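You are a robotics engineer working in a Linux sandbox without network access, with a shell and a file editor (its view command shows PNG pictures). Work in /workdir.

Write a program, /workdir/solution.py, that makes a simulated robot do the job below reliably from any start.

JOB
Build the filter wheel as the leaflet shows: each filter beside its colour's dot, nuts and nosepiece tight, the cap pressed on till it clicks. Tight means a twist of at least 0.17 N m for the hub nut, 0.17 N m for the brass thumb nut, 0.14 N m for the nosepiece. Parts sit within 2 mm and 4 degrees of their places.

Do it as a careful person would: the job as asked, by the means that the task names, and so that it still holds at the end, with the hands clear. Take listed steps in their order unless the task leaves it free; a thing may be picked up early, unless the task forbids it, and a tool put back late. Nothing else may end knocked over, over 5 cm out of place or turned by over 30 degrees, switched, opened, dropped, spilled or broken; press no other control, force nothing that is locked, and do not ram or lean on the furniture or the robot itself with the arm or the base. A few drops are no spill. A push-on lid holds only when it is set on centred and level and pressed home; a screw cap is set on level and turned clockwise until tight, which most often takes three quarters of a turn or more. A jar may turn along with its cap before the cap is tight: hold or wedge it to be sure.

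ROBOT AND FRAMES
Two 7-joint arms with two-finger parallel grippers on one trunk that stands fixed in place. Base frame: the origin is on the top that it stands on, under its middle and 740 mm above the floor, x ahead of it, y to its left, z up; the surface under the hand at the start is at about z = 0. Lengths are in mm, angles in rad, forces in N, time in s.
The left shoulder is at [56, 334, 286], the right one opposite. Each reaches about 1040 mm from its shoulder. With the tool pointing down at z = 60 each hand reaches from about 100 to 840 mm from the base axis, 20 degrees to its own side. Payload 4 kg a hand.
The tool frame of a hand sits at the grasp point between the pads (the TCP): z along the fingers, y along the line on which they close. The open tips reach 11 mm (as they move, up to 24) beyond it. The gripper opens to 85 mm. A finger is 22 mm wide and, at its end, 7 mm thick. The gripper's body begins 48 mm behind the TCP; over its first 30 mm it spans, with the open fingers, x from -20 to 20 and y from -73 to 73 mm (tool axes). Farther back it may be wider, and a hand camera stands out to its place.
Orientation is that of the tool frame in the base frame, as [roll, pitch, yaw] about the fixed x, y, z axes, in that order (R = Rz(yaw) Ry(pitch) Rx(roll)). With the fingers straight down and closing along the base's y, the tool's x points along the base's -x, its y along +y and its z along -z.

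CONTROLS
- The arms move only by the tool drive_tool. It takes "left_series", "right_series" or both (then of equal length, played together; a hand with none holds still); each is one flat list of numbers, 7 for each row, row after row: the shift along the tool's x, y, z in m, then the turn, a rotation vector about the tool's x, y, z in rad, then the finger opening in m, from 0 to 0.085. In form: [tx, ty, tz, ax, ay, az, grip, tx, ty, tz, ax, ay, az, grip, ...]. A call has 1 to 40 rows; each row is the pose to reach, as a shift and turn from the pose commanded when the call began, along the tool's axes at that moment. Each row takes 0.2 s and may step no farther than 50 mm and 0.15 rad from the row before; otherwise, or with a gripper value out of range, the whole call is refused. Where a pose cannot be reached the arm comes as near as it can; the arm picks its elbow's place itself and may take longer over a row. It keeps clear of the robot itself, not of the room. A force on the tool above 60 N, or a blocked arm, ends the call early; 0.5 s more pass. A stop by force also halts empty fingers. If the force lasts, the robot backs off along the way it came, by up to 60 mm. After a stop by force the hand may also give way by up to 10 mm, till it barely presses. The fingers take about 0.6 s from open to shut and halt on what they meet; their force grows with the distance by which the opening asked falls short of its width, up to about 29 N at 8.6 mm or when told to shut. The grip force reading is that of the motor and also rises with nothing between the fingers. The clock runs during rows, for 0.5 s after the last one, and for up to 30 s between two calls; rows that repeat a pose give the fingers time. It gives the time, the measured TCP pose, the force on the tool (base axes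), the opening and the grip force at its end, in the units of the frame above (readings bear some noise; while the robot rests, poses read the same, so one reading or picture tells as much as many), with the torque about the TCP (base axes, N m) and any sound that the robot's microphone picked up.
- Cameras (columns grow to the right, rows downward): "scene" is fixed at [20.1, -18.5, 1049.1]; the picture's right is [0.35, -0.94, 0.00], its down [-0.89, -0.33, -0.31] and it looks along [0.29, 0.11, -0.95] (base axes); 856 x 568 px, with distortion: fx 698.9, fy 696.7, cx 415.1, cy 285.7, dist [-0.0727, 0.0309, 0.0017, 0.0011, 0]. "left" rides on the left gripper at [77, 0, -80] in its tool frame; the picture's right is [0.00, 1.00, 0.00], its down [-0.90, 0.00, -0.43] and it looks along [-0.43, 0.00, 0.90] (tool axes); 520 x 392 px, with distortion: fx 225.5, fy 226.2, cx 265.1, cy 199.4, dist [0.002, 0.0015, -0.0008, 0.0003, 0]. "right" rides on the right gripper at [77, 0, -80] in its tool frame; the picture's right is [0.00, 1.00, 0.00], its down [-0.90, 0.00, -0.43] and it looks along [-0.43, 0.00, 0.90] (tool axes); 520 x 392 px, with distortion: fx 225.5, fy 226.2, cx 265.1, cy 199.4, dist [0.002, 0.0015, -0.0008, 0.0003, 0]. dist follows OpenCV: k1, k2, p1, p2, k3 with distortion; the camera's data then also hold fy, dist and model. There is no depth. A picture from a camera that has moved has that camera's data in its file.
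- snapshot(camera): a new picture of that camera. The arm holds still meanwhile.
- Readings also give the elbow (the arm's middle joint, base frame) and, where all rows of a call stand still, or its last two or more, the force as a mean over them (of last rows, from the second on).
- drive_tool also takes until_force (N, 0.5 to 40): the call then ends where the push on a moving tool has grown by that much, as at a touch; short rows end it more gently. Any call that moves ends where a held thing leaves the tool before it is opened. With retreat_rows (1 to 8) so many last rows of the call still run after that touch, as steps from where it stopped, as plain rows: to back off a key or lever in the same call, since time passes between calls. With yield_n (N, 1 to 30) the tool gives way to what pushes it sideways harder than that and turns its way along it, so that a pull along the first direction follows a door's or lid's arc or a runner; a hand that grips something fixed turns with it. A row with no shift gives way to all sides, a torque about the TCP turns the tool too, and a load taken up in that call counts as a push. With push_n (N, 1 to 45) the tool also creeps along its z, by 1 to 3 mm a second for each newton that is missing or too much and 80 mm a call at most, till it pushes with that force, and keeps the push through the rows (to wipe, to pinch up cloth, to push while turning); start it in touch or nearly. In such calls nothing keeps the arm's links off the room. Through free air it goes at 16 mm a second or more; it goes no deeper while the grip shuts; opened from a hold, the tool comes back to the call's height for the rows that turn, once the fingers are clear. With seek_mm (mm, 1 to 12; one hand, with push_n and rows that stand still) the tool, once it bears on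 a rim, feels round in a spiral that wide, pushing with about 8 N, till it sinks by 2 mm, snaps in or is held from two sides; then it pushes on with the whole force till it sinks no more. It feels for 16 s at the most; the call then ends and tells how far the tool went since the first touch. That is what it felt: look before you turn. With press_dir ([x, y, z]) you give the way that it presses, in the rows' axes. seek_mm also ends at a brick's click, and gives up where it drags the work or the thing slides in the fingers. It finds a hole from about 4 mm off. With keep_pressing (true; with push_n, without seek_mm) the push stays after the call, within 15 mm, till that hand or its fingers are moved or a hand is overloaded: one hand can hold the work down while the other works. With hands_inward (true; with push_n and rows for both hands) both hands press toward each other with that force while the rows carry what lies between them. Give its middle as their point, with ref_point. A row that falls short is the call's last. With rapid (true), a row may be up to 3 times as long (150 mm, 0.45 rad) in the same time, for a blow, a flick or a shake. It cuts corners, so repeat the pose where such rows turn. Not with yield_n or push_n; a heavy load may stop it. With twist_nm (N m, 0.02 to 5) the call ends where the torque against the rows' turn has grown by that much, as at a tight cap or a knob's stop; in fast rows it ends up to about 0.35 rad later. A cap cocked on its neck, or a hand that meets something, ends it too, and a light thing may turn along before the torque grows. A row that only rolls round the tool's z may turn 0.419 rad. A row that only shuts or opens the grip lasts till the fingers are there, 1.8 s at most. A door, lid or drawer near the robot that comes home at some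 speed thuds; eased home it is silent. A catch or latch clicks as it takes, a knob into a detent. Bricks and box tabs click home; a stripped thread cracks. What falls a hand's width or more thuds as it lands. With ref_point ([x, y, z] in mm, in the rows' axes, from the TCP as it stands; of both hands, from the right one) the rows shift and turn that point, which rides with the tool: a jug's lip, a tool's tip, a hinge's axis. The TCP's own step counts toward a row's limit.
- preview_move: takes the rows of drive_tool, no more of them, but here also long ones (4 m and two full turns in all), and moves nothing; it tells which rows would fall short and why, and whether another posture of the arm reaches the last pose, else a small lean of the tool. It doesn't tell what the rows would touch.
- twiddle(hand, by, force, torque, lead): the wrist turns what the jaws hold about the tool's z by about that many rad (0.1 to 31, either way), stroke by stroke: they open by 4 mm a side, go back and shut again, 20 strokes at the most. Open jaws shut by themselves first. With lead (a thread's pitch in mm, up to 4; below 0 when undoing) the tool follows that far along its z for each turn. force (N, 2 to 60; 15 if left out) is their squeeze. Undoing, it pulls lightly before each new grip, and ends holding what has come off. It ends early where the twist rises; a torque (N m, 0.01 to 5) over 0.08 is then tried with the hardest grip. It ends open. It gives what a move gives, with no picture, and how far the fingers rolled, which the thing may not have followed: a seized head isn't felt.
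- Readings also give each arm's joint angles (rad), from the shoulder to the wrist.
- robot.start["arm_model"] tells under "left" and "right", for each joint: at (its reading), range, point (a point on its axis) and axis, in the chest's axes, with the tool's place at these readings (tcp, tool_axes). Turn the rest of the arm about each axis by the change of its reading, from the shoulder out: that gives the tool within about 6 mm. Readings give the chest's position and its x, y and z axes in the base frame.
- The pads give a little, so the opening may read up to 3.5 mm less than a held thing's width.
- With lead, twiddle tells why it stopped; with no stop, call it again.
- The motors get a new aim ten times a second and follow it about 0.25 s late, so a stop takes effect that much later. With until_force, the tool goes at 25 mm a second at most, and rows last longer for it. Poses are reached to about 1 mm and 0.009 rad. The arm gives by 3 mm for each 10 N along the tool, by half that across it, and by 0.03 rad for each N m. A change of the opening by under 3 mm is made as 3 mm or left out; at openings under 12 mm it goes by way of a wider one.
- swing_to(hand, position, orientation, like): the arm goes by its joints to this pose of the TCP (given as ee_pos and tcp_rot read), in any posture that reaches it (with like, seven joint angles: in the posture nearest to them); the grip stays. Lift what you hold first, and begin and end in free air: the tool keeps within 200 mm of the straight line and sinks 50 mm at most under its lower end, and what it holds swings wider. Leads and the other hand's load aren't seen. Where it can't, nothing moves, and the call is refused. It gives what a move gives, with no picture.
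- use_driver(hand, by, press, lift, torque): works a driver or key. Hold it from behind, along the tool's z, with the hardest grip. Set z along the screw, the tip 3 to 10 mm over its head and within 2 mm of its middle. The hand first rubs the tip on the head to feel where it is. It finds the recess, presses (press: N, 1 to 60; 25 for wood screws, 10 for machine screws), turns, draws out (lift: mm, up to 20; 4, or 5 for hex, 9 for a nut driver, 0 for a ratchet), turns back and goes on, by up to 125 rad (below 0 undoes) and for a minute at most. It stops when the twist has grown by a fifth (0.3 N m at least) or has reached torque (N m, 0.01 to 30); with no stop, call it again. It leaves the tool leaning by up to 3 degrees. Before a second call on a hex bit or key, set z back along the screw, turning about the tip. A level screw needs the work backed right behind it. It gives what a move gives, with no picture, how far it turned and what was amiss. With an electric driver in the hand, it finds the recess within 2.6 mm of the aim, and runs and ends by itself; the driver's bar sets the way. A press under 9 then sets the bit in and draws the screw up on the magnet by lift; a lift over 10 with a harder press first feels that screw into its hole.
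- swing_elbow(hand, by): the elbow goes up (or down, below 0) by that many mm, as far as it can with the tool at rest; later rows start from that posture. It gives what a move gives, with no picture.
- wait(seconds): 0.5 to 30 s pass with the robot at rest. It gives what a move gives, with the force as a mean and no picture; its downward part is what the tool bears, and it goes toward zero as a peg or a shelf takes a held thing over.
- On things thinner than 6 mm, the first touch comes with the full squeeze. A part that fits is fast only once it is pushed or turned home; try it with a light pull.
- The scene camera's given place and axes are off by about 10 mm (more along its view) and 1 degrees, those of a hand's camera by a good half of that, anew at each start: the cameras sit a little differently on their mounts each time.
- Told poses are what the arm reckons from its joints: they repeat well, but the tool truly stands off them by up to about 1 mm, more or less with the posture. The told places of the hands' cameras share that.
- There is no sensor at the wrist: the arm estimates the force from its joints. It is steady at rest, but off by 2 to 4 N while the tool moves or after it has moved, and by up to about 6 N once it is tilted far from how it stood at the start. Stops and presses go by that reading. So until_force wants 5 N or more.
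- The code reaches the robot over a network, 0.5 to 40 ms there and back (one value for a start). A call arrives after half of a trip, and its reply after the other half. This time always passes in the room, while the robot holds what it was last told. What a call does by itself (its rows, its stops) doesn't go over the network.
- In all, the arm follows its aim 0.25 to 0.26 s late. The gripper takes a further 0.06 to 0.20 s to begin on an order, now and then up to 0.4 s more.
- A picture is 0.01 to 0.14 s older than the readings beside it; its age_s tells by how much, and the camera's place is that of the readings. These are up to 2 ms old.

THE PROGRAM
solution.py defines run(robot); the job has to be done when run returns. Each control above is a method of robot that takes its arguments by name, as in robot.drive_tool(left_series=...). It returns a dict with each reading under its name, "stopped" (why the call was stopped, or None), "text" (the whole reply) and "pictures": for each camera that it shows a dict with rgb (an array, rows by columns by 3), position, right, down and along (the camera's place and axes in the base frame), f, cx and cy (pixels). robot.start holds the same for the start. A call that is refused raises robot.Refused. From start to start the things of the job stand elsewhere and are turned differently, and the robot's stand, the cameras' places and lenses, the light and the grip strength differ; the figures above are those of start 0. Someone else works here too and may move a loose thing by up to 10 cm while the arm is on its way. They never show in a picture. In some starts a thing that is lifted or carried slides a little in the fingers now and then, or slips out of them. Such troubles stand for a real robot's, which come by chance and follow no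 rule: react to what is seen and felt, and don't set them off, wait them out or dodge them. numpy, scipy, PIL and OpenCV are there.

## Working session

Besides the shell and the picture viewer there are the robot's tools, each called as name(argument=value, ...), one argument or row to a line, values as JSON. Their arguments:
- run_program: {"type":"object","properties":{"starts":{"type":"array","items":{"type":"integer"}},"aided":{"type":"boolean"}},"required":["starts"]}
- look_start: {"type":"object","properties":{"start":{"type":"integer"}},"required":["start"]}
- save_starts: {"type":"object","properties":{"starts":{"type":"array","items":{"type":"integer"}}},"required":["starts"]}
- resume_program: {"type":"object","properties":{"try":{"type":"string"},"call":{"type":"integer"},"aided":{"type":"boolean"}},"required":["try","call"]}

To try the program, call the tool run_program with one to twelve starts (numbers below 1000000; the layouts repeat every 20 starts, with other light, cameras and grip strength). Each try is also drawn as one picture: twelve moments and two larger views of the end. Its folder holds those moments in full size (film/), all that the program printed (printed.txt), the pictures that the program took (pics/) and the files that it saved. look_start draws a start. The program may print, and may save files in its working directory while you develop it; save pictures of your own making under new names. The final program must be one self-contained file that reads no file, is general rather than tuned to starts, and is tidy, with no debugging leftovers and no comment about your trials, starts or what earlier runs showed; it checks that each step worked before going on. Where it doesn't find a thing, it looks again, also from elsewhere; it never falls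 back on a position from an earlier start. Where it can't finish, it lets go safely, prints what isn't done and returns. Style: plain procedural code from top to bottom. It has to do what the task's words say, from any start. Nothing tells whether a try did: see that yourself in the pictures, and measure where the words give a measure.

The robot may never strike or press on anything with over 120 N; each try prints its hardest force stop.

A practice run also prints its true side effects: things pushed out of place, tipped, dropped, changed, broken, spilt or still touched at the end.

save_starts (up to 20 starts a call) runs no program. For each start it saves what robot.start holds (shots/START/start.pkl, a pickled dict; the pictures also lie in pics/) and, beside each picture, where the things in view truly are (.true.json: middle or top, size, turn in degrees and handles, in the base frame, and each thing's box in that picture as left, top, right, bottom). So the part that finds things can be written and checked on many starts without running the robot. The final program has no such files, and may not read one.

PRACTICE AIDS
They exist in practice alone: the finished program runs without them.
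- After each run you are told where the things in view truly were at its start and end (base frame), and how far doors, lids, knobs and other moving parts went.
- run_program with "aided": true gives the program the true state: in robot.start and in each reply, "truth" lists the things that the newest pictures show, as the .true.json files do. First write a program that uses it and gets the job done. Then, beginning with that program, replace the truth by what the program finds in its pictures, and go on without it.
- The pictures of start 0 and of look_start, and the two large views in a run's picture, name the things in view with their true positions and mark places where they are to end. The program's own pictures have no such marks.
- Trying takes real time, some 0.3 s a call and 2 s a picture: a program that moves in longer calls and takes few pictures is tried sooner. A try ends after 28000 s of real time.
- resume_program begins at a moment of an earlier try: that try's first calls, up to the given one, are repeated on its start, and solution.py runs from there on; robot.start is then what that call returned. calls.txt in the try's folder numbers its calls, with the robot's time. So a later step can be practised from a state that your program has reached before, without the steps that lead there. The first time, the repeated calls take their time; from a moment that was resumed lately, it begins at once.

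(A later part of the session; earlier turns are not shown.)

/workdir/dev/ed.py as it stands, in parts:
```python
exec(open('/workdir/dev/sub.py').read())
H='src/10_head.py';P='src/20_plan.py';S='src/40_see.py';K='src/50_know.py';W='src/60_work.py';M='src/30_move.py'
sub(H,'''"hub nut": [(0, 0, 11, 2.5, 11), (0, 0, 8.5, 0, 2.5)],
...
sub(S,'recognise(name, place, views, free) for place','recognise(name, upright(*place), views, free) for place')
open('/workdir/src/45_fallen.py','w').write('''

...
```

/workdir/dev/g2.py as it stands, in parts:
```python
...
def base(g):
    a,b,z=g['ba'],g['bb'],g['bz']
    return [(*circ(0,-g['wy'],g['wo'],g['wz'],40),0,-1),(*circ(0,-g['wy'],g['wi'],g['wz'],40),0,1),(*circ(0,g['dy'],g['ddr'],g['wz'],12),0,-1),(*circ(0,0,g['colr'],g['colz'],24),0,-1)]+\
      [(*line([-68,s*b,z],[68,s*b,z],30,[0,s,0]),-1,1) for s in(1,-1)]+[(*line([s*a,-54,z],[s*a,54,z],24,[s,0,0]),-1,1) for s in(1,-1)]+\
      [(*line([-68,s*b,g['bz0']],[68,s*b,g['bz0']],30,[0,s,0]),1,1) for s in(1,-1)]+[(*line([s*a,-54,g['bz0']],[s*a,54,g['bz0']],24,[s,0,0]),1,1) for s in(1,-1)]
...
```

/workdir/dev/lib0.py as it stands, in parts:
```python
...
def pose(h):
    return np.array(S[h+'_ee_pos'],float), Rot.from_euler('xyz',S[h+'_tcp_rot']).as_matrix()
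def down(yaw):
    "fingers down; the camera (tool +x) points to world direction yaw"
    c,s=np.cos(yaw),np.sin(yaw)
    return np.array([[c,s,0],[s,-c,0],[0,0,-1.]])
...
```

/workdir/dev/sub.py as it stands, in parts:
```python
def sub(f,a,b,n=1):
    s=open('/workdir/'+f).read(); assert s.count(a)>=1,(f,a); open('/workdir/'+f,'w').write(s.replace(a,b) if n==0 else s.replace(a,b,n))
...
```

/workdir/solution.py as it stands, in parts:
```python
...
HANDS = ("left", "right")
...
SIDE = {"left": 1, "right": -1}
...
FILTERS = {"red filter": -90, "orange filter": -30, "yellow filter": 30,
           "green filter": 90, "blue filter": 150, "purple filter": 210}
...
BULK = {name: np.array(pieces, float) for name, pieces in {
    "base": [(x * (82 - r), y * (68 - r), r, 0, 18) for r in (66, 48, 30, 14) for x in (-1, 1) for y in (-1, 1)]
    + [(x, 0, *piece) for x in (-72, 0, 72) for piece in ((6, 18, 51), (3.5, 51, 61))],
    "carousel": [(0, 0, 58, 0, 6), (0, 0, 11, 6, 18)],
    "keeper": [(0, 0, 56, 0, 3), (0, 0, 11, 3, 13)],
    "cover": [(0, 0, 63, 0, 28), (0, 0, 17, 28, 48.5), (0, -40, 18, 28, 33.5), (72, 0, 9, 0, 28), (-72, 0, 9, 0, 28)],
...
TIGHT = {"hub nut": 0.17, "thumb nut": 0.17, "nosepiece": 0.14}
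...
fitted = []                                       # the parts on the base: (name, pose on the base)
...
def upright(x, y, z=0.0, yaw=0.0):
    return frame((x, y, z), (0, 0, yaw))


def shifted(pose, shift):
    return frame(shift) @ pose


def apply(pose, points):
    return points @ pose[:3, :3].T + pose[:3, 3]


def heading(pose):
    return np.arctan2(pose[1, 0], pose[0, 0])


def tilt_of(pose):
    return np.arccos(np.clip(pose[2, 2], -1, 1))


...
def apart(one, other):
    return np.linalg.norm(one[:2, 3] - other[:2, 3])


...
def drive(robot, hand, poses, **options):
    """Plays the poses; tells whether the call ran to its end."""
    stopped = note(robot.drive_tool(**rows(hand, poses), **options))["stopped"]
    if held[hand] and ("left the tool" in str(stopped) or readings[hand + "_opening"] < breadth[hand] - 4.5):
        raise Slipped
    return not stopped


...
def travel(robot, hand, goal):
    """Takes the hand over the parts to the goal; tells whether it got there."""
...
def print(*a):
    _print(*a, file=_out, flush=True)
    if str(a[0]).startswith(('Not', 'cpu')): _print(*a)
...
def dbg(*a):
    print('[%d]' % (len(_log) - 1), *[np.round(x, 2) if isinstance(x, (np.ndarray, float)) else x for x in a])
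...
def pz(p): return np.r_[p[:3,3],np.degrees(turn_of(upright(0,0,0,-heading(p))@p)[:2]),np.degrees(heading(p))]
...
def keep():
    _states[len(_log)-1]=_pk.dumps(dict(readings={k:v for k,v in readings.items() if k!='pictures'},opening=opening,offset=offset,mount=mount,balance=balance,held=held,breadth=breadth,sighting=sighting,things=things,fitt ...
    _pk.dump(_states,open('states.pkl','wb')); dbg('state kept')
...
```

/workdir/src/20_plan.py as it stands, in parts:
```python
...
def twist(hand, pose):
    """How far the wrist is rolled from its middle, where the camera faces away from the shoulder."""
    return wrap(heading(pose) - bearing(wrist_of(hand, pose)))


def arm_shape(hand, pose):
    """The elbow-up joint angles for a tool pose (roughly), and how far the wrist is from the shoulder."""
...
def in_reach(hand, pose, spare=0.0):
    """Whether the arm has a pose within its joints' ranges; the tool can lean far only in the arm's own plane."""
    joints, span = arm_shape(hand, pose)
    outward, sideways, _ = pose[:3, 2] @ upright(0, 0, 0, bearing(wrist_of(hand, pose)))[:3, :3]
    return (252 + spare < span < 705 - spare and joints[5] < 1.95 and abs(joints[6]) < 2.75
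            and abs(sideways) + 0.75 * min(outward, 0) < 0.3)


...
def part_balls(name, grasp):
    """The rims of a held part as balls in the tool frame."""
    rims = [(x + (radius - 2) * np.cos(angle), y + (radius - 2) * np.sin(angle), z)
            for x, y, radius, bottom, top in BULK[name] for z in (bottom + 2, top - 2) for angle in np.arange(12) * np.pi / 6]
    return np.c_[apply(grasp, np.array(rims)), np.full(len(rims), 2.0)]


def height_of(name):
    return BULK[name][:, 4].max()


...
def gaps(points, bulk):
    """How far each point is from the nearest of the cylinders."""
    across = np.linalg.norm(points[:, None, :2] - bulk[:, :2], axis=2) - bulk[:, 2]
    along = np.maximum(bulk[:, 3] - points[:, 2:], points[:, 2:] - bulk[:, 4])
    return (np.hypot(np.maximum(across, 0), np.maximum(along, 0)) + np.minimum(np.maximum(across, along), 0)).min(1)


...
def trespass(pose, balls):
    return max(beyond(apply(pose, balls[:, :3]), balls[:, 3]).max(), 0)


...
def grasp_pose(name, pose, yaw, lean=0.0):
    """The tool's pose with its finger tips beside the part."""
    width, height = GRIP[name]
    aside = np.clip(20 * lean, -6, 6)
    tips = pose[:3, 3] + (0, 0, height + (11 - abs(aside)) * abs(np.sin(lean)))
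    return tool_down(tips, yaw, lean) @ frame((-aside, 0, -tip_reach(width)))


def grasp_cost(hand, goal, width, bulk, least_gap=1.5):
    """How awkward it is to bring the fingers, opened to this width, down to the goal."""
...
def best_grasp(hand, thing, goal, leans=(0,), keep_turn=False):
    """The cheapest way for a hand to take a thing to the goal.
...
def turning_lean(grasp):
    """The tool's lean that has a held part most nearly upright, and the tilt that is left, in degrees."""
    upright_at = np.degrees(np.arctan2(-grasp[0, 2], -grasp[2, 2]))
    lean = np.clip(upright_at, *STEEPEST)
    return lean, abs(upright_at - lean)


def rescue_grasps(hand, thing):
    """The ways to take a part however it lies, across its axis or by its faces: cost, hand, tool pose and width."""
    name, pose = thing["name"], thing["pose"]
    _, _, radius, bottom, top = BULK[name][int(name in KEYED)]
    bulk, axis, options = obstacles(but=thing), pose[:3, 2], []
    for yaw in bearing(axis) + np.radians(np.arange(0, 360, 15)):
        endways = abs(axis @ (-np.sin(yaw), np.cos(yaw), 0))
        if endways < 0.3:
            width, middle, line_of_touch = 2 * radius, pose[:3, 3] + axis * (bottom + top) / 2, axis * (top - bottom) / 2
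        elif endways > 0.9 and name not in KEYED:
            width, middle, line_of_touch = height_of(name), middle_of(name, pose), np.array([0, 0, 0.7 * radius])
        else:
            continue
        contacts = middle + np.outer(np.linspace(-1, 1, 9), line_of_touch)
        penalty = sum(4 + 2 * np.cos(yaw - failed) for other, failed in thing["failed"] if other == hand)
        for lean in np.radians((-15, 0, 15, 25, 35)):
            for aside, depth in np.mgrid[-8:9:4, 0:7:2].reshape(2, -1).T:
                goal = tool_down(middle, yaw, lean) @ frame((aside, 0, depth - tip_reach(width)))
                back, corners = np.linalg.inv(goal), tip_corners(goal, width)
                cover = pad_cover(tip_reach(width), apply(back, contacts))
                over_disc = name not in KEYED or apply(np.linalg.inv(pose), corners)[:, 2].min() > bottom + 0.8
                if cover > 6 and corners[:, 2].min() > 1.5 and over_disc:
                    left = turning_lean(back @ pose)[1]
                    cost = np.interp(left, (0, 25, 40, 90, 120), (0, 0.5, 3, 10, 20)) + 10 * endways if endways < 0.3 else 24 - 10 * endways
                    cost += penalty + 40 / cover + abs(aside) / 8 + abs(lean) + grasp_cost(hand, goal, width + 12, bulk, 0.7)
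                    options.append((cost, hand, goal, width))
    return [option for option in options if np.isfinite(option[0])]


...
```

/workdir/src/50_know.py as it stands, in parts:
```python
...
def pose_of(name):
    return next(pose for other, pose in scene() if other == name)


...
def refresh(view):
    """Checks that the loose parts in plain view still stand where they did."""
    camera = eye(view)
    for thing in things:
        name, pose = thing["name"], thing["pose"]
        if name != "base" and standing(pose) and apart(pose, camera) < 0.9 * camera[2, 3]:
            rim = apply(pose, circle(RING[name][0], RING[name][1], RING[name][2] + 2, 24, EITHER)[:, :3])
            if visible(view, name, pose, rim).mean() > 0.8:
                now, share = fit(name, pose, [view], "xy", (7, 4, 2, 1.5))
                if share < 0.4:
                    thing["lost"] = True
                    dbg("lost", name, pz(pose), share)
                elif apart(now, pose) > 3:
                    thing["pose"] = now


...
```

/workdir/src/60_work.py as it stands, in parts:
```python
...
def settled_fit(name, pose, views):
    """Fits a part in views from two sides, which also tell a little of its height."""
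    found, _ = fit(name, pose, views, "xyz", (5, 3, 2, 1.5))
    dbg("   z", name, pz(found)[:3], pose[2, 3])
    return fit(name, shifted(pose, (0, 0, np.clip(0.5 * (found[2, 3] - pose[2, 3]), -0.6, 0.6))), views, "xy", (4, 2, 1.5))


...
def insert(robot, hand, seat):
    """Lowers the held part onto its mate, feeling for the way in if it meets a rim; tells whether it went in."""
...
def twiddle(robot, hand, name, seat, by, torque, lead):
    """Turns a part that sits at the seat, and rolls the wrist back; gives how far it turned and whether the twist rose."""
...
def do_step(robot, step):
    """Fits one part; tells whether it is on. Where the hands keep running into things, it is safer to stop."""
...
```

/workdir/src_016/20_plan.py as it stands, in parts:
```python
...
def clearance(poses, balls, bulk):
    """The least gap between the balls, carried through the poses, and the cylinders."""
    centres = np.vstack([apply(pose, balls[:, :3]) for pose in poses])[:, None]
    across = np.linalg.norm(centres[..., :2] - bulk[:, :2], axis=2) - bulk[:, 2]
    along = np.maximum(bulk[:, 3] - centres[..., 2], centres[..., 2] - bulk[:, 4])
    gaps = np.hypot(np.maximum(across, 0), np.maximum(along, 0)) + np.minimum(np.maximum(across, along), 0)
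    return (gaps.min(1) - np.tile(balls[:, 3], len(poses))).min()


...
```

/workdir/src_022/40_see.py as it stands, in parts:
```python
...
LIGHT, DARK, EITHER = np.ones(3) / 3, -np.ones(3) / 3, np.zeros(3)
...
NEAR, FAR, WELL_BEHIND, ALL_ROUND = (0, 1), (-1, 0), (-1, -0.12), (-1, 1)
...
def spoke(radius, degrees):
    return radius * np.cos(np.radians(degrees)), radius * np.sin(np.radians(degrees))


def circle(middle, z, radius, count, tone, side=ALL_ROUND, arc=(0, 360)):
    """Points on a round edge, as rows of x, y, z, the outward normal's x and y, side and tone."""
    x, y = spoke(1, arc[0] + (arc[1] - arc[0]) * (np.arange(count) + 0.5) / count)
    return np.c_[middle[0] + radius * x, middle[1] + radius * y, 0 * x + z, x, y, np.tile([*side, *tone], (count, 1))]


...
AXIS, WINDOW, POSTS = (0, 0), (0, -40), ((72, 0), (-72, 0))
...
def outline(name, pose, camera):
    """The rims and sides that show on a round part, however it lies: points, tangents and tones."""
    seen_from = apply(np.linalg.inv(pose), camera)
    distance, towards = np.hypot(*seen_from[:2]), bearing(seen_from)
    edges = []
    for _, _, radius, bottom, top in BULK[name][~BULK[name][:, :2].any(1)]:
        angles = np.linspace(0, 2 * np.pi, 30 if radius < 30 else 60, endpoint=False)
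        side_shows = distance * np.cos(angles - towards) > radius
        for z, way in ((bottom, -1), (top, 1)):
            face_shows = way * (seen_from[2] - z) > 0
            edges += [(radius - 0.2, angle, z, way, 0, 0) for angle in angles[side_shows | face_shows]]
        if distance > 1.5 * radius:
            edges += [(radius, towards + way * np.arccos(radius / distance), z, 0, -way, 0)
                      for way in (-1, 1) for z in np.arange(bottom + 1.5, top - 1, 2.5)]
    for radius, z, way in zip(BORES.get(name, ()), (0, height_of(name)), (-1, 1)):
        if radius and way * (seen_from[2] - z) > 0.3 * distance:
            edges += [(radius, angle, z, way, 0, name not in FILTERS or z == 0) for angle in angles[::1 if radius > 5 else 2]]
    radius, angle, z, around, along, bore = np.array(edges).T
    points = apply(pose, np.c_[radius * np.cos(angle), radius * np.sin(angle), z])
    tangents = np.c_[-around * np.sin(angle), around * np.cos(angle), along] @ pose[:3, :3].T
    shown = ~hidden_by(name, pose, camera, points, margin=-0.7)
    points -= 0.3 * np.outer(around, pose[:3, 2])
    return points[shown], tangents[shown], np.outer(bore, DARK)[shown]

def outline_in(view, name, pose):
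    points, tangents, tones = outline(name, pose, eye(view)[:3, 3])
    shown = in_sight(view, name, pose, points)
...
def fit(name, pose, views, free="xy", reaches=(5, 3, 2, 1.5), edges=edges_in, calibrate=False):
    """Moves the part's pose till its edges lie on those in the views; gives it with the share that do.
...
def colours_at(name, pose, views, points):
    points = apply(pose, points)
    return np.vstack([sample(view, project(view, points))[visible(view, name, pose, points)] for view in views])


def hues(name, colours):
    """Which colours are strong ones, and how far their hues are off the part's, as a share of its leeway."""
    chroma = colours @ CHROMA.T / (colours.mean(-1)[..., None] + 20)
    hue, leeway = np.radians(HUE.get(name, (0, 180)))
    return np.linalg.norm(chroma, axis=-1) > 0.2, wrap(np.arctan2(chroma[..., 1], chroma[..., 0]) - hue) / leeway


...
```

```bash
cd /workdir && cat src/60_work.py
```

```text
# ---------------------------------------------------------------- taking and setting down

def settled_fit(name, pose, views):
    """Fits a part in views from two sides, which also tell a little of its height."""
    found, _ = fit(name, pose, views, "xyz", (5, 3, 2, 1.5))
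    dbg("   z", name, pz(found)[:3], pose[2, 3])
    return fit(name, shifted(pose, (0, 0, np.clip(0.5 * (found[2, 3] - pose[2, 3]), -0.6, 0.6))), views, "xy", (4, 2, 1.5))


def grip(robot, hand, thing, goal, width):
    """Lowers the open fingers to the goal and shuts them on the thing; tells whether they hold it."""
    for _ in range(2):
        if straight(robot, hand, goal, 5, until_force=10):
            break
    if tool(hand)[2, 3] < goal[2, 3] + 2:
        grasp, wide = np.linalg.inv(tool(hand)) @ thing["pose"], opening[hand]
        set_fingers(robot, hand, 0)
        dbg(" shut", thing["name"], readings[hand + "_opening"], readings[hand + "_gripper_force"])
        if -4.5 < readings[hand + "_opening"] - width < (2 if standing(thing["pose"]) else 5):
            if abs(grasp[1, 2]) < 0.5:
                grasp = frame((0, -middle_of(thing["name"], grasp)[1], 0)) @ grasp
            held[hand], breadth[hand] = (thing["name"], grasp), width
            forget(thing)
            return True
        set_fingers(robot, hand, wide)
    thing["lost"] = True
    return False


def pick(robot, hand, thing, yaw, lean):
    """Takes a standing thing; tells whether it is in the hand."""
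    name = thing["name"]
    width, tips = GRIP[name]
    opening[hand] = width + WIDER
    thing["failed"].append((hand, yaw))
    if not hover(robot, hand, grasp_pose(name, thing["pose"], yaw, lean)):
        return False
    views = [look(robot, hand)]
    pose, share = fit(name, thing["pose"], views, "xy", (8, 5, 3, 1.5))
    dbg(" look1", pz(pose), share)
    thing["lost"] = share < 0.33
    refresh(views[0])
    if any(other["lost"] for other in things if other["name"] != "base"):
        thing["failed"].pop()
        return False
    goal = grasp_pose(name, pose, yaw, lean)
    if clearance([shifted(goal, (0, 0, up)) for up in (0, 20)], loaded_balls(hand), obstacles(thing)) < 1:
        return False
    if not come_down(robot, hand, shifted(goal, (0, 0, height_of(name) - tips + 6))):
        return False
    views.append(look(robot, hand))
    if fit(name, pose, views[1:], "xy", (4, 2, 1.5))[1] < 0.3:
        thing["lost"] = True
        dbg(" lost at look2")
        return False
    thing["pose"], share = settled_fit(name, pose, views)
    dbg(" look2", pz(thing["pose"]), share)
    if not grip(robot, hand, thing, grasp_pose(name, thing["pose"], yaw, lean), width):
        return False
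    view = look(robot, hand)
    sighting[hand] = np.linalg.inv(view["tool"]) @ fit(name, load(hand), [view], "xy", (3, 2, 1.5))[0]
    if name in KEYED:
        held[hand] = name, sighting[hand]
    return True


def has_slid(view):
    """Whether the part in the hand has shifted since it was taken."""
    hand, name = view["hand"], view["held"][0]
    before = view["tool"] @ sighting[hand]
    now, share = fit(name, before, [view], "xy", (6, 3, 2, 1.5))
    dbg("   in hand", pz(np.linalg.inv(before) @ now), share, view["width"])
    return apart(before, now) > 1 or abs(wrap(heading(now) - heading(before))) > 0.012


def load(hand):
    return tool(hand) @ held[hand][1]


def carrying(hand, pose, yaw):
    """The tool's pose that has the held part stand at pose; a round part is turned to suit the tool's yaw."""
    goal = pose @ np.linalg.inv(held[hand][1])
    if yaw is None:
        return goal
    return pose @ upright(0, 0, 0, yaw - heading(goal)) @ np.linalg.inv(held[hand][1])


def let_go(robot, hand):
    held[hand] = None
    set_fingers(robot, hand, breadth[hand] + LOOSER)


def give_up(robot, hand):
    """Takes note that the part which was in this hand has fallen somewhere under it, and draws the fingers clear."""
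    add_thing(held[hand][0], upright(*load(hand)[:2, 3]), lost=True)
    dbg(" SLIPPED", held[hand][0], pz(load(hand)))
    let_go(robot, hand)
    rise(robot, hand, 40)


def lower(robot, hand):
    """Lowers the held part till it rests, and lets go of it; unless it stands upright, it has to be looked at again."""
    name = held[hand][0]
    for _ in range(2):
        height = bottom_of(name, load(hand))
        rise(robot, hand, -height - 8, 2 + height / 30, until_force=8)
        if bottom_of(name, load(hand)) < 6:
            break
    pose = load(hand)
    dbg(" set down", pz(pose), bottom_of(name, pose))
    let_go(robot, hand)
    add_thing(name, upright(*middle_of(name, pose)[:2], 0, heading(pose)), lost=not standing(pose))
    rise(robot, hand, 20)


def set_aside(robot, hand, wishes=()):
    """Stands the held part on the table: as wished (spot and tool's yaw) if it can, else on the nearest free spot."""
    name, bulk, options = held[hand][0], obstacles(), list(wishes)
    for spot in free_spots(name, load(hand)):
        yaws = bearing(spot[:3, 3] - SHOULDER[hand]) + np.radians(np.arange(-90, 91, 30))
        cost, yaw = min((grasp_cost(hand, carrying(hand, spot, yaw), GRIP[name][0] + WIDER, bulk), yaw) for yaw in yaws)
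        if cost < 4:
            options.append((spot, yaw))
        if len(options) == 3:
            break
    for spot, yaw in options:
        if travel(robot, hand, shifted(carrying(hand, spot, yaw), (0, 0, 14))):
            break
    lower(robot, hand)


def rescue(robot, thing):
    """Takes a part that has tumbled or is hemmed in to a free spot, and turns it towards upright as far as the tool can lean.

    Tells whether there was a way to try that.
    """
    choice = plan_rescue(thing)
    if choice is None:
        return False
    hand, goal, width, way = choice
    dbg("===== rescue", thing["name"], hand, "width", width, "twist", twist(hand, goal), "lean", np.degrees(tilt_of(goal)) - 180, "grasp", pz(np.linalg.inv(goal) @ thing["pose"])[:3], turning_lean(np.linalg.inv(goal) @ thing["pose"]), "spot", way[-1][:3, 3])
    thing["failed"].append((hand, heading(goal)))
    park(robot, OTHER[hand])
    opening[hand] = width + 12
    above = shifted(goal, (0, 0, 30))
    if travel(robot, hand, shifted(above, (0, 0, headroom(hand, above)))) and come_down(robot, hand, above):
        if grip(robot, hand, thing, goal, width):
            rise(robot, hand, 15, 8)
            turned = travel(robot, hand, way[0]) and drive(robot, hand, way + way[-1:])
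            dbg("  turned", turned, is_at(hand, way[-1]), np.array(readings[hand + "_joint angles"]))
            lower(robot, hand)
            things[-1]["lost"] = True
            rise(robot, hand, 35)
            straight(robot, hand, tool_down(tool(hand)[:3, 3], heading(tool(hand))))
    park(robot, hand)
    return True


# ---------------------------------------------------------------- fitting

def seat_of(step):
    _, onto, place = step
    return pose_of(onto) @ upright(*place)


def update(name, pose):
    """Takes note of the measured pose of the base, or of a part on it."""
    if name == "base":
        the_base()["pose"] = pose
    else:
        fitted[:] = [(other, np.linalg.inv(pose_of("base")) @ pose if other == name else place) for other, place in fitted]


def aim(robot, hand, step, yaw):
    """Brings the held part just over its seat, measured afresh; gives that seat, or None if something is amiss."""
    name, onto, _ = step
    yaw, height = None if name in KEYED else yaw, ENTRY[name][0] + 4
    if not hover(robot, hand, carrying(hand, seat_of(step), yaw), height):
        return None
    views = [look(robot, hand)]
    pose, share = fit(onto, pose_of(onto), views, "xy", (8, 5, 3, 1.5))
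    dbg(" ref1", onto, pz(pose), share)
    the_base()["lost"] = share < 0.4
    if has_slid(views[0]) or share < 0.4:
        return None
    update(onto, pose)
    if not come_down(robot, hand, shifted(carrying(hand, seat_of(step), yaw), (0, 0, height))):
        return None
    views.append(look(robot, hand))
    pose, share = settled_fit(onto, pose, views)
    dbg(" ref2", onto, pz(pose), share)
    return None if has_slid(views[1]) or share < 0.4 else pose @ upright(*step[2])


def line_up(robot, hand, seat, height):
    """Nudges the held part over the seat; the joints stick a little, so that takes a few goes."""
    for _ in range(4):
        miss = seat[:3, 3] + (0, 0, height) - load(hand)[:3, 3]
        if np.linalg.norm(miss[:2]) < 0.4 and abs(miss[2]) < 1:
            break
        drive(robot, hand, [shifted(tool(hand), miss * (0.8, 0.8, 1))] * 2)
    dbg("   lined up", _, pz(np.linalg.inv(seat) @ load(hand)))


def insert(robot, hand, seat):
    """Lowers the held part onto its mate, feeling for the way in if it meets a rim; tells whether it went in."""
    entry, rest = ENTRY[held[hand][0]]
    line_up(robot, hand, seat, entry + 2)
    for attempt in range(4):
        height = load(hand)[2, 3] - seat[2, 3]
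        if attempt < 2:
            rise(robot, hand, rest - height - 6, 1.5, until_force=8 + 4 * attempt)
        else:
            drive(robot, hand, [tool(hand)] * 2, push_n=10, seek_mm=2 * attempt - 1)
        dbg(" down", attempt, pz(np.linalg.inv(seat) @ load(hand)), readings[hand + "_wrist_force"])
        height = load(hand)[2, 3] - seat[2, 3]
        if height < rest + min(0.4 * (entry - rest), 2.5):
            return height > rest - 4
    return False


def twiddle(robot, hand, name, seat, by, torque, lead):
    """Turns a part that sits at the seat, and rolls the wrist back; gives how far it turned and whether the twist rose."""
    yaw, joint = heading(tool(hand)), readings[hand + "_joint angles"][6]
    reply = note(robot.twiddle(hand=hand, by=by, force=60, torque=torque, lead=lead))
    opening[hand], turned = GRIP[name][0] + 10, float(reply["fingers rolled"])
    by_joint = SIDE[hand] * (joint - readings[hand + "_joint angles"][6])
    roll = by_joint + wrap(heading(tool(hand)) - yaw - by_joint)
    seat = shifted(seat, (0, 0, -lead * turned / (2 * np.pi)))
    way = [grasp_pose(name, seat, yaw + angle) for angle in np.linspace(roll, 0, int(abs(roll) / 0.12) + 2)[1:]]
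    drive(robot, hand, way[:39] + way[:39][-1:])
    raise_elbow(robot, hand)
    return turned, "twist" in str(reply["stopped"])


def screw_home(robot, hand, seat):
    """Runs the held part down its thread and tightens it; tells whether the twist rose to what is due.

    A good margin over that twist is asked first, and less where the fingers slip before it is reached.
    """
    name, height = held[hand][0], load(hand)[2, 3] - seat[2, 3]
    held[hand], margins, stops = None, [0.08, 0.08, 0.06, 0.04, 0.02, 0.01], 0
    for _ in range(20):
        lead = PITCH if height > 0.5 else 0.1
        turned, seated = twiddle(robot, hand, name, shifted(seat, (0, 0, height)), 2 * np.pi, 0.07, lead)
        height = max(height - lead * turned / (2 * np.pi), 0)
        dbg(" ran down", turned, seated, height)
        if seated:
            stops += twiddle(robot, hand, name, shifted(seat, (0, 0, height)), 1.5, TIGHT[name] + margins.pop(0), 0.1)[1]
            dbg(" tightened", stops, margins)
        if stops == 2 or not margins:
            break
    return stops > 0


def press_home(robot, hand, seat):
    """Presses on the cap with shut fingers till it clicks."""
    top = seat[:3, 3] + (0, 0, height_of("cap") + ENTRY["cap"][1])
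    above = tool_down(top + (0, 0, tip_reach(0) + 7), heading(tool(hand)))
    straight(robot, hand, above, 10)
    set_fingers(robot, hand, 0)
    rise(robot, hand, -14, 1.5, until_force=6)
    for force in (15, 25, 35, 45):
        if clicked():
            break
        drive(robot, hand, [tool(hand)] * 8, push_n=force)
        dbg(" pressed", force, tool(hand)[:3, 3] - top - (0, 0, tip_reach(0)), readings[hand + "_wrist_force"])
    rise(robot, hand, 25)
    return clicked()


def clicked():
    """Whether the cap has snapped on, and not popped off since."""
    news = [sound for sound in sounds if "snap" in sound or "click" in sound or "pop" in sound]
    return bool(news) and "pop" not in news[-1]


def inspect(robot, hand, name, seat):
    """Backs the empty hand off and measures the part that it has put on; gives its pose, or None if it isn't there."""
    above = grasp_pose(name, seat, heading(tool(hand)))
    straight(robot, hand, shifted(above, (0, 0, 35)), 12)
    views = [look(robot, hand)]
    hover(robot, hand, above, 60)
    views.append(look(robot, hand))
    pose, share = fit(name, seat, views, "xyz", (6, 4, 2, 1.5))
    dbg(" placed", name, pz(np.linalg.inv(seat) @ pose), share)
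    return pose if share > 0.15 else None


def square_carousel(robot):
    """The carousel has some play on the shaft's flat; this turns it to the middle of that play."""
    seat, width = seat_of(STEPS[0]), GRIP["carousel"][0]
    goals = [shifted(grasp_pose("carousel", seat, heading(seat) + turn), (0, 0, 3)) for turn in np.arange(12) * np.pi / 6]
    hand, goal = min(((hand, goal) for hand in HANDS for goal in goals),
                     key=lambda choice: grasp_cost(*choice, width + LOOSER, ROBOT_BULK))
    park(robot, OTHER[hand])
    opening[hand] = width + LOOSER
    for _ in range(3):
        hover(robot, hand, goal)
        pose, share = fit("carousel", pose_of("carousel"), [look(robot, hand)], "xy", (8, 5, 3, 1.5))
        error = wrap(heading(seat) - heading(pose))
        dbg(" carousel", pz(np.linalg.inv(seat) @ pose), share)
        if share < 0.4:
            return
        update("carousel", pose)
        goal = shifted(grasp_pose("carousel", pose, heading(goal)), (0, 0, 3))
        if abs(error) < 0.025 or not come_down(robot, hand, shifted(goal, (0, 0, 25))):
            return
        if straight(robot, hand, goal, 5, until_force=10):
            set_fingers(robot, hand, 0)
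            drive(robot, hand, [tool(hand) @ frame(turn=(0, 0, -error * part)) for part in (0.5, 1, 1)])
            set_fingers(robot, hand, width + LOOSER)
        rise(robot, hand, 25)


def fasten(robot, hand, name, seat):
    """Brings home the held part, which is on its mate; tells whether it is on, or gives None where another go may help."""
    if name in TIGHT:
        home = screw_home(robot, hand, seat)
    else:
        let_go(robot, hand)
        home = name != "cap" or press_home(robot, hand, seat)
    pose = inspect(robot, hand, name, seat)
    error = None if pose is None else np.linalg.inv(seat) @ pose
    in_place = pose is not None and np.abs(error[:3, 3]).max() < 3.5 and abs(heading(error)) < 0.045
    turned_along = name in TIGHT and (pose is None or error[2, 3] < 3.5)
    if home and (in_place or turned_along):
        fitted.append((name, np.linalg.inv(pose_of("base")) @ seat))
        the_base()["lost"] = not in_place
        return True
    dbg(" !! not in place", home, in_place)
    add_thing(name, seat, lost=True)
    the_base()["lost"] = True
    return False if name in TIGHT and in_place else None


def put_on(robot, hand, step, yaw):
    """Fits the held part; tells whether it is on, or gives None where another go may help."""
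    seat = aim(robot, hand, step, yaw)
    sounds.clear()
    if seat is not None and insert(robot, hand, seat):
        return fasten(robot, hand, step[0], seat)
    dbg(" AMISS")
    set_aside(robot, hand)
    things[-1]["lost"] |= seat is not None
    return None


def on_thread(thing, seat):
    """Whether a threaded part sits on its mate, where it may have taken the thread and must not be pulled at."""
    pose = thing["pose"]
    return thing["name"] in TIGHT and apart(pose, seat) < 4 and abs(pose[2, 3] - seat[2, 3] - 2) < 6 and tilt_of(pose) < 0.3


def screw_in_place(robot, thing, seat):
    """Takes hold of a threaded part where it sits on its mate, and screws it home."""
    thing["pose"] = upright(*thing["pose"][:3, 3])
    cost, hand, lean, take, _ = min(best_grasp(hand, thing, seat) for hand in HANDS)
    dbg("===== in place", thing["name"], hand, cost)
    if not np.isfinite(cost):
        return False
    park(robot, OTHER[hand])
    return fasten(robot, hand, thing["name"], seat) if pick(robot, hand, thing, take, lean) else None


def attempt(robot, step):
    """One go at a step; tells whether the part is on, or gives None where another go may help."""
    name = step[0]
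    find_lost(robot)
    if not known(name) and not search_table(robot, name):
        return False
    for thing in known(name):
        if on_thread(thing, seat_of(step)):
            return screw_in_place(robot, thing, seat_of(step))
        if not standing(thing["pose"]):
            return None if rescue(robot, thing) else False
    if name == "keeper":
        square_carousel(robot)
    choices = [(*plan(thing, seat_of(step)), thing) for thing in known(name)]
    (cost, hand, lean, take, give), spot, thing = min(choices, key=lambda choice: choice[0][0])
    dbg("=====", name, hand, cost, "lean", lean, "twist", twist(hand, grasp_pose(name, thing["pose"], take, lean)), "spot", None if spot is None else spot[:2, 3])
    if not np.isfinite(cost):
        return None if rescue(robot, thing) else False
    park(robot, OTHER[hand])
    if not pick(robot, hand, thing, take, lean):
        return None
    rise(robot, hand, 15, 8)
    return put_on(robot, hand, step, give) if spot is None else set_aside(robot, hand, [(spot, give)])


def empty_hands(robot):
    for hand in HANDS:
        try:
            if held[hand]:
                set_aside(robot, hand)
        except Slipped:
            give_up(robot, hand)


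def do_step(robot, step):
    """Fits one part; tells whether it is on. Where the hands keep running into things, it is safer to stop."""
    for _ in range(16):
        if len(overloads) > 2:
            break
        try:
            done = attempt(robot, step)
            if done is not None:
                return done
        except Slipped:
            give_up(robot, "left" if held["left"] else "right")
        except robot.Refused as refusal:
            print("A move was refused:", refusal)
            empty_hands(robot)
    return False


def survey(robot):
    """Calibrates both cameras on the base and finds the parts; tells whether the work can begin."""
    views = []
    for hand in HANDS:
        swing(robot, hand, rest_pose(hand))
    for hand in HANDS:
        taken = calibrate(robot, hand) or calibrate(robot, hand, turn=0.5)
        park(robot, hand)
        if not taken:
            print("The base was not found with the", hand, "camera.")
            return False
        views += taken
    discover(missing(), views)
    for x in (450, 240):
        for hand in HANDS:
            if missing():
                views += scan(robot, hand, x)
                park(robot, hand)
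                discover(missing(), views)
    return True


def run(robot):
    note(robot.start)
    steps = list(STEPS)
    try:
        if survey(robot):
            while steps and (keep() or do_step(robot, steps[0])):
                steps.pop(0)
        empty_hands(robot)
        for hand in HANDS:
            park(robot, hand)
    except robot.Refused as refusal:
        print("A move was refused:", refusal)
    print("Not done: " + ", ".join(name for name, _, _ in steps) if steps else "The filter wheel is built.")
```

```bash
cd /workdir && cp -r src src_025 && cat dev/sub.py && cat src/[1-6]*.py | grep -v '^\s*dbg(' | awk 'length > 120 {print length": "$0}' ; python3 -m pyflakes --version; python3 -m pycodestyle --version; python3 -m black --version; ls start0/pics v | head -50
```

```text
def sub(f,a,b,n=1):
    s=open('/workdir/'+f).read(); assert s.count(a)>=1,(f,a); open('/workdir/'+f,'w').write(s.replace(a,b) if n==0 else s.replace(a,b,n))
def cut(f,a,b,new):
    s=open('/workdir/'+f).read(); i=s.index(a); j=s.index(b,i) if b else len(s); open('/workdir/'+f,'w').write(s[:i]+new+s[j:])
126:             for x, y, radius, bottom, top in BULK[name] for z in (bottom + 2, top - 2) for angle in np.arange(12) * np.pi / 6]
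122:     return (gaps(np.vstack([apply(pose, balls[:, :3]) for pose in poses]), bulk) - np.tile(balls[:, 3], len(poses))).min()
121:         gap -= 50 * (not all(in_reach(hand, pose, -6) for pose in way)) + sum(trespass(pose, balls) for pose in way) / 20
122:     """The least height of the TCP at which the hand and its load, turned as in this pose, pass over what stands there."""
125:     return (0.5 * twist(hand, goal) ** 2 + 8 / gap + trespass(goal, balls) / 15 + max(arm_shape(hand, goal)[1] - 600, 0) / 50
125:             onward = min(best_grasp(hand, {**thing, "pose": spot, "failed": []}, seat, keep_turn=keyed)[0] for hand in HANDS)
121:             width, middle, line_of_touch = 2 * radius, pose[:3, 3] + axis * (bottom + top) / 2, axis * (top - bottom) / 2
140:                     cost = np.interp(left, (0, 25, 40, 90, 120), (0, 0.5, 3, 10, 20)) + 10 * endways if endways < 0.3 else 24 - 10 * endways
125:                     cost += penalty + 40 / cover + abs(aside) / 8 + abs(lean) + grasp_cost(hand, goal, width + 12, bulk, 0.7)
129:     """Poses over a spot, from the tool upright to its lean for setting the part down; the part stays a little over the table."""
122:     "base": [circle(WINDOW, 18, 14.1, 32, LIGHT), circle(WINDOW, 18, 11.9, 32, DARK), circle((0, 16), 18, 2.5, 10, LIGHT)]
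125:     "keeper": [circle(AXIS, 3, 56, 72, DARK, FAR), circle(AXIS, 0, 56, 72, DARK, NEAR), circle((0, 7.45), 13, 2.2, 8, LIGHT)]
126:     + [circle(spoke(40, angle), z, 10.4, 20, LIGHT, side) for angle in FILTERS.values() for z, side in ((3, NEAR), (0, FAR))],
126:             edges += [(radius, angle, z, way, 0, name not in FILTERS or z == 0) for angle in angles[::1 if radius > 5 else 2]]
130:     strong, misses = hues(name, colours_at(name, upright(*(place - middle)), views, circle(middle, z, radius, 24, EITHER)[:, :3]))
126:     """Fits a part's outline; gives its pose, the share of the outline that is borne out, and by how many points that wins."""
121:     """The views that show the base, each after the pose at which it does: the clearest, and those that agree with it."""
121:     """Pictures of a place from three sides, by the hand that has it more comfortably in reach, else by the other too."""
124:     """Takes a closer look at what may be a fallen part; gives its pose, and by how many points the pictures bear it out."""
135:     starts = [base["pose"] @ upright(x, y, 0, turn) for x in range(-60, 61, 30) for y in range(-60, 61, 30) for turn in (-0.3, 0, 0.3)]
123:     return fit(name, shifted(pose, (0, 0, np.clip(0.5 * (found[2, 3] - pose[2, 3]), -0.6, 0.6))), views, "xy", (4, 2, 1.5))
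126:     """Takes a part that has tumbled or is hemmed in to a free spot, and turns it towards upright as far as the tool can lean.
123:         fitted[:] = [(other, np.linalg.inv(pose_of("base")) @ pose if other == name else place) for other, place in fitted]
123:     """Turns a part that sits at the seat, and rolls the wrist back; gives how far it turned and whether the twist rose."""
121:             stops += twiddle(robot, hand, name, shifted(seat, (0, 0, height)), 1.5, TIGHT[name] + margins.pop(0), 0.1)[1]
122:     goals = [shifted(grasp_pose("carousel", seat, heading(seat) + turn), (0, 0, 3)) for turn in np.arange(12) * np.pi / 6]
123:     """Brings home the held part, which is on its mate; tells whether it is on, or gives None where another go may help."""
124:     return thing["name"] in TIGHT and apart(pose, seat) < 4 and abs(pose[2, 3] - seat[2, 3] - 2) < 6 and tilt_of(pose) < 0.3
start0/pics:
000_left.json
000_left.png
000_right.json
000_right.png
000_scene.json
000_scene.png

v:
1.png
2.png
3.png
4.png
5.png
a.png
a.txt
b.png
b.txt
c.png
c.txt
d.txt
sc0.png
sc1.png
sc2.png
sc3.png
sc4.png
python3.13: No module named pyflakes
python3.13: No module named pycodestyle
python3.13: No module named black
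```

View /workdir/start0/pics/000_scene.png

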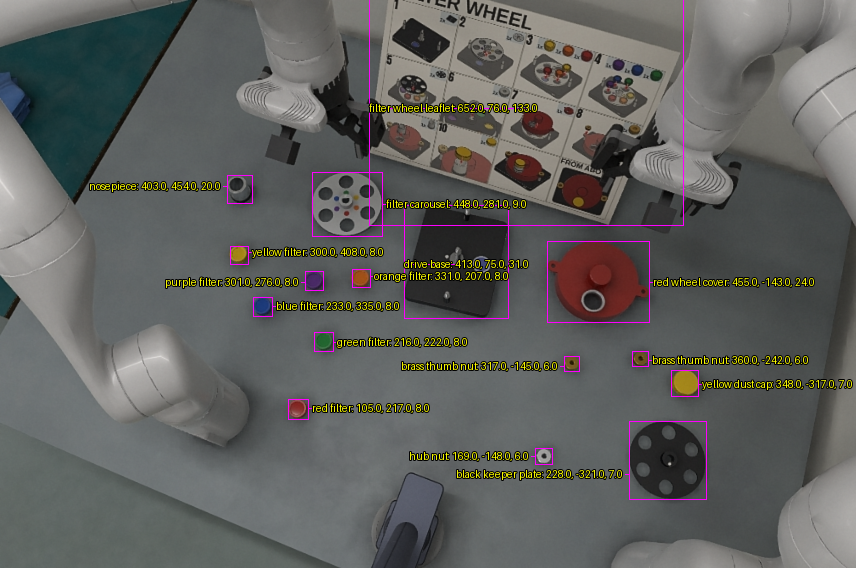

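```bash
cd /workdir && cat > dev/tidy.py <<'EOF'
import sys; sys.path.insert(0,'dev')
from sub import sub, cut
P='src/20_plan.py'
sub(P,'''    rims = [(x + (radius - 2) * np.cos(angle), y + (radius - 2) * np.sin(angle), z)
            for x, y, radius, bottom, top in BULK[name] for z in (bottom + 2, top - 2) for angle in np.arange(12) * np.pi / 6]
''','''    rims = [(x + (radius - 2) * np.cos(angle), y + (radius - 2) * np.sin(angle), z)
            for x, y, radius, bottom, top in BULK[name]
            for z in (bottom + 2, top - 2) for angle in np.arange(12) * np.pi / 6]
''')
sub(P,'''    return (gaps(np.vstack([apply(pose, balls[:, :3]) for pose in poses]), bulk) - np.tile(balls[:, 3], len(poses))).min()
''','''    centres = np.vstack([apply(pose, balls[:, :3]) for pose in poses])
    return (gaps(centres, bulk) - np.tile(balls[:, 3], len(poses))).min()
''')
sub(P,'''        gap -= 50 * (not all(in_reach(hand, pose, -6) for pose in way)) + sum(trespass(pose, balls) for pose in way) / 20
''','''        gap -= 50 * (not all(in_reach(hand, pose, -6) for pose in way))
        gap -= sum(trespass(pose, balls) for pose in way) / 20
''')
sub(P,'"""The least height of the TCP at which the hand and its load, turned as in this pose, pass over what stands there."""',
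      '"""The least height of the TCP at which the hand and its load, as in this pose, pass over what stands there."""')
sub(P,'''    return (0.5 * twist(hand, goal) ** 2 + 8 / gap + trespass(goal, balls) / 15 + max(arm_shape(hand, goal)[1] - 600, 0) / 50
            + max(-SIDE[hand] * goal[1, 3] - 120, 0) / 100)
''','''    stretch, crossing = max(arm_shape(hand, goal)[1] - 600, 0), max(-SIDE[hand] * goal[1, 3] - 120, 0)
    return 0.5 * twist(hand, goal) ** 2 + 8 / gap + trespass(goal, balls) / 15 + stretch / 50 + crossing / 100
''')
sub(P,'''            onward = min(best_grasp(hand, {**thing, "pose": spot, "failed": []}, seat, keep_turn=keyed)[0] for hand in HANDS)
''','''            moved = {**thing, "pose": spot, "failed": []}
            onward = min(best_grasp(hand, moved, seat, keep_turn=keyed)[0] for hand in HANDS)
''')
sub(P,'''            width, middle, line_of_touch = 2 * radius, pose[:3, 3] + axis * (bottom + top) / 2, axis * (top - bottom) / 2
''','''            width, middle, touch = 2 * radius, pose[:3, 3] + axis * (bottom + top) / 2, axis * (top - bottom) / 2
''')
sub(P,'width, middle, line_of_touch = height_of(name)','width, middle, touch = height_of(name)')
sub(P,'np.linspace(-1, 1, 9), line_of_touch)','np.linspace(-1, 1, 9), touch)')
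sub(P,'''                    left = turning_lean(back @ pose)[1]
                    cost = np.interp(left, (0, 25, 40, 90, 120), (0, 0.5, 3, 10, 20)) + 10 * endways if endways < 0.3 else 24 - 10 * endways
                    cost += penalty + 40 / cover + abs(aside) / 8 + abs(lean) + grasp_cost(hand, goal, width + 12, bulk, 0.7)
                    options.append((cost, hand, goal, width))
''','''                    tilted = np.interp(turning_lean(back @ pose)[1], (0, 25, 40, 90, 120), (0, 0.5, 3, 10, 20))
                    cost = tilted + 10 * endways if endways < 0.3 else 24 - 10 * endways
                    cost += penalty + 40 / cover + abs(aside) / 8 + abs(lean)
                    options.append((cost + grasp_cost(hand, goal, width + 12, bulk, 0.7), hand, goal, width))
''')
sub(P,'"""Poses over a spot, from the tool upright to its lean for setting the part down; the part stays a little over the table."""',
      '"""Poses with the part a little over a spot, from the tool upright to its lean for setting the part down."""')
S='src/40_see.py'
sub(S,'''    "base": [circle(WINDOW, 18, 14.1, 32, LIGHT), circle(WINDOW, 18, 11.9, 32, DARK), circle((0, 16), 18, 2.5, 10, LIGHT)]
''','''    "base": [circle(WINDOW, 18, 14.1, 32, LIGHT), circle(WINDOW, 18, 11.9, 32, DARK),
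             circle((0, 16), 18, 2.5, 10, LIGHT)]
''')
sub(S,'''    "keeper": [circle(AXIS, 3, 56, 72, DARK, FAR), circle(AXIS, 0, 56, 72, DARK, NEAR), circle((0, 7.45), 13, 2.2, 8, LIGHT)]
    + [circle(spoke(40, angle), z, 10.4, 20, LIGHT, side) for angle in FILTERS.values() for z, side in ((3, NEAR), (0, FAR))],
''','''    "keeper": [circle(AXIS, 3, 56, 72, DARK, FAR), circle(AXIS, 0, 56, 72, DARK, NEAR),
               circle((0, 7.45), 13, 2.2, 8, LIGHT)]
    + [circle(spoke(40, angle), z, 10.4, 20, LIGHT, side)
       for angle in FILTERS.values() for z, side in ((3, NEAR), (0, FAR))],
''')
sub(S,'''            edges += [(radius, angle, z, way, 0, name not in FILTERS or z == 0) for angle in angles[::1 if radius > 5 else 2]]
''','''            dark = name not in FILTERS or z == 0
            edges += [(radius, angle, z, way, 0, dark) for angle in angles[::1 if radius > 5 else 2]]
''')
sub(S,'''    return points[shown], tangents[shown], np.outer(bore, DARK)[shown]

def outline_in''','''    return points[shown], tangents[shown], np.outer(bore, DARK)[shown]


def outline_in''')
sub(S,'''    strong, misses = hues(name, colours_at(name, upright(*(place - middle)), views, circle(middle, z, radius, 24, EITHER)[:, :3]))
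''','''    points = circle(middle, z, radius, 24, EITHER)[:, :3]
    strong, misses = hues(name, colours_at(name, upright(*(place - middle)), views, points))
''')
sub('src/45_fallen.py','''"""Fits a part's outline; gives its pose, the share of the outline that is borne out, and by how many points that wins."""''',
 '''"""Fits a part's outline; gives its pose, the share of the outline that is borne out, and a score."""''')
K='src/50_know.py'
sub(K,'"""The views that show the base, each after the pose at which it does: the clearest, and those that agree with it."""',
      '"""The base\'s pose in the view that shows it most clearly and in those that agree, each with its view."""')
sub(K,'"""Pictures of a place from three sides, by the hand that has it more comfortably in reach, else by the other too."""',
      '"""Pictures of a place from three sides, by the hand that reaches it better and, if need be, by the other."""')
sub(K,'"""Takes a closer look at what may be a fallen part; gives its pose, and by how many points the pictures bear it out."""',
      '"""Takes a closer look at what may be a fallen part; gives its pose and how well the pictures bear it out."""')
sub(K,'''    starts = [base["pose"] @ upright(x, y, 0, turn) for x in range(-60, 61, 30) for y in range(-60, 61, 30) for turn in (-0.3, 0, 0.3)]
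    results = []
    for base["pose"] in starts + [base["pose"]]:
        results.append(fit("base", base["pose"], views, "xy", (16, 10, 6, 4, 2, 1.5)))
''','''    guesses = [base["pose"] @ upright(x, y, 0, turn)
               for x in range(-60, 61, 30) for y in range(-60, 61, 30) for turn in (-0.3, 0, 0.3)]
    results = []
    for guess in guesses + [base["pose"]]:
        base["pose"] = guess
        results.append(fit("base", guess, views, "xy", (16, 10, 6, 4, 2, 1.5)))
''')
W='src/60_work.py'
sub(W,'''    return fit(name, shifted(pose, (0, 0, np.clip(0.5 * (found[2, 3] - pose[2, 3]), -0.6, 0.6))), views, "xy", (4, 2, 1.5))
''','''    higher = np.clip(0.5 * (found[2, 3] - pose[2, 3]), -0.6, 0.6)
    return fit(name, shifted(pose, (0, 0, higher)), views, "xy", (4, 2, 1.5))
''')
sub(W,'''    thing["pose"], share = settled_fit(name, pose, views)
    dbg(" look2", pz(thing["pose"]), share)
''','''    thing["pose"], _ = settled_fit(name, pose, views)
    dbg(" look2", pz(thing["pose"]), _)
''')
sub(W,'"""Takes a part that has tumbled or is hemmed in to a free spot, and turns it towards upright as far as the tool can lean.',
      '"""Takes a tumbled or hemmed-in part to a free spot, and turns it towards upright as far as the tool can lean.')
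sub(W,'''            turned = travel(robot, hand, way[0]) and drive(robot, hand, way + way[-1:])
            dbg("  turned", turned, is_at''','''            if travel(robot, hand, way[0]):
                drive(robot, hand, way + way[-1:])
            dbg("  turned", is_at''')
sub(W,'''        fitted[:] = [(other, np.linalg.inv(pose_of("base")) @ pose if other == name else place) for other, place in fitted]
''','''        measured = np.linalg.inv(pose_of("base")) @ pose
        fitted[:] = [(other, measured if other == name else place) for other, place in fitted]
''')
sub(W,'"""Turns a part that sits at the seat, and rolls the wrist back; gives how far it turned and whether the twist rose."""',
      '"""Turns the part at the seat, and rolls the wrist back; gives how far it turned and whether the twist rose."""')
sub(W,'''            stops += twiddle(robot, hand, name, shifted(seat, (0, 0, height)), 1.5, TIGHT[name] + margins.pop(0), 0.1)[1]
''','''            torque = TIGHT[name] + margins.pop(0)
            stops += twiddle(robot, hand, name, shifted(seat, (0, 0, height)), 1.5, torque, 0.1)[1]
''')
sub(W,'''    goals = [shifted(grasp_pose("carousel", seat, heading(seat) + turn), (0, 0, 3)) for turn in np.arange(12) * np.pi / 6]
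''','''    goals = [shifted(grasp_pose("carousel", seat, yaw), (0, 0, 3)) for yaw in heading(seat) + np.arange(12) * np.pi / 6]
''')
sub(W,'"""Brings home the held part, which is on its mate; tells whether it is on, or gives None where another go may help."""',
      '"""Brings the held part home on its mate; tells whether it is on, or gives None where another go may help."""')
sub(W,'''    pose = thing["pose"]
    return thing["name"] in TIGHT and apart(pose, seat) < 4 and abs(pose[2, 3] - seat[2, 3] - 2) < 6 and tilt_of(pose) < 0.3
''','''    name, pose = thing["name"], thing["pose"]
    return name in TIGHT and apart(pose, seat) < 4 and abs(pose[2, 3] - seat[2, 3] - 2) < 6 and tilt_of(pose) < 0.3
''')
sub(W,'"""Nudges the held part over the seat; the joints stick a little, so that takes a few goes."""','"""Nudges the held part till it hangs this high, right over the seat."""')
sub(W,'''            while steps and (keep() or do_step(robot, steps[0])):
                steps.pop(0)
''','''            while steps and do_step(robot, steps[0]):
                steps.pop(0)
''')
sub(W,'''    """Fits one part; tells whether it is on. Where the hands keep running into things, it is safer to stop."""
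''','''    """Fits one part; tells whether it is on. Where the hands keep running into things, it is safer to stop."""
    dbg(keep())
''')
EOF
python3 dev/tidy.py && cat > final.sh <<'EOF'
#!/bin/bash
# builds the final solution.py (no debugging lines)
python3 - <<'PY'
import glob, re, ast
parts=[''.join(l for l in open(f) if not l.lstrip().startswith('dbg(')).strip('\n') for f in sorted(glob.glob('/workdir/src/[1-6]*.py'))]
s='\n\n\n'.join(parts)+'\n'
ast.parse(s)
open('/workdir/solution.py','w').write(s)
print('ok', s.count('\n'), 'lines; longest', max(map(len,s.split('\n'))))
PY
EOF
chmod +x final.sh && ./final.sh && awk 'length > 120 {print length": "$0}' solution.py; grep -n 'dbg\|pz(\|keep(' solution.py
cat > dev/lint.py <<'EOF'
import ast,builtins
s=open('/workdir/solution.py').read(); t=ast.parse(s)
loads={}
for n in ast.walk(t):
    if isinstance(n,ast.Name) and isinstance(n.ctx,ast.Load): loads[n.id]=loads.get(n.id,0)+1
top=set()
for n in t.body:
    if isinstance(n,(ast.FunctionDef,ast.ClassDef)): 
        if n.name in top: print('dup',n.name)
        top.add(n.name)
    elif isinstance(n,ast.Assign):
        for m in ast.walk(n.targets[0]):
            if isinstance(m,ast.Name): top.add(m.id)
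    elif isinstance(n,(ast.Import,ast.ImportFrom)):
        for a in n.names: top.add(a.asname or a.name)
print('unused top', [x for x in top if x not in loads])
for f in t.body:
    if isinstance(f,ast.FunctionDef):
        st={m.id for m in ast.walk(f) if isinstance(m,ast.Name) and isinstance(m.ctx,ast.Store)}|{a.arg for m in ast.walk(f) if isinstance(m,ast.arguments) for a in m.args+([m.kwarg] if m.kwarg else [])}|{m.name for m in ast.walk(f) if isinstance(m,ast.ExceptHandler) and m.name}
        ld={m.id for m in ast.walk(f) if isinstance(m,ast.Name) and isinstance(m.ctx,ast.Load)}
        if st-ld-{'_'}: print('unused in',f.name,st-ld-{'_'})
        und=ld-st-top-set(dir(builtins))
        if und: print('undefined in',f.name,und)
        sh=(st&top)
        if sh: print('shadows in',f.name,sh)
EOF
python3 dev/lint.py
```

```text
ok 1732 lines; longest 120
unused top ['run']
shadows in high_route {'rise'}
shadows in grasp_cost {'rise'}
shadows in fit {'calibrate'}
undefined in lookup {'layer'}
shadows in lookup {'rows'}
shadows in missing {'load'}
shadows in overlaps {'gaps'}
unused in has_slid {'share'}
shadows in insert {'attempt'}
```

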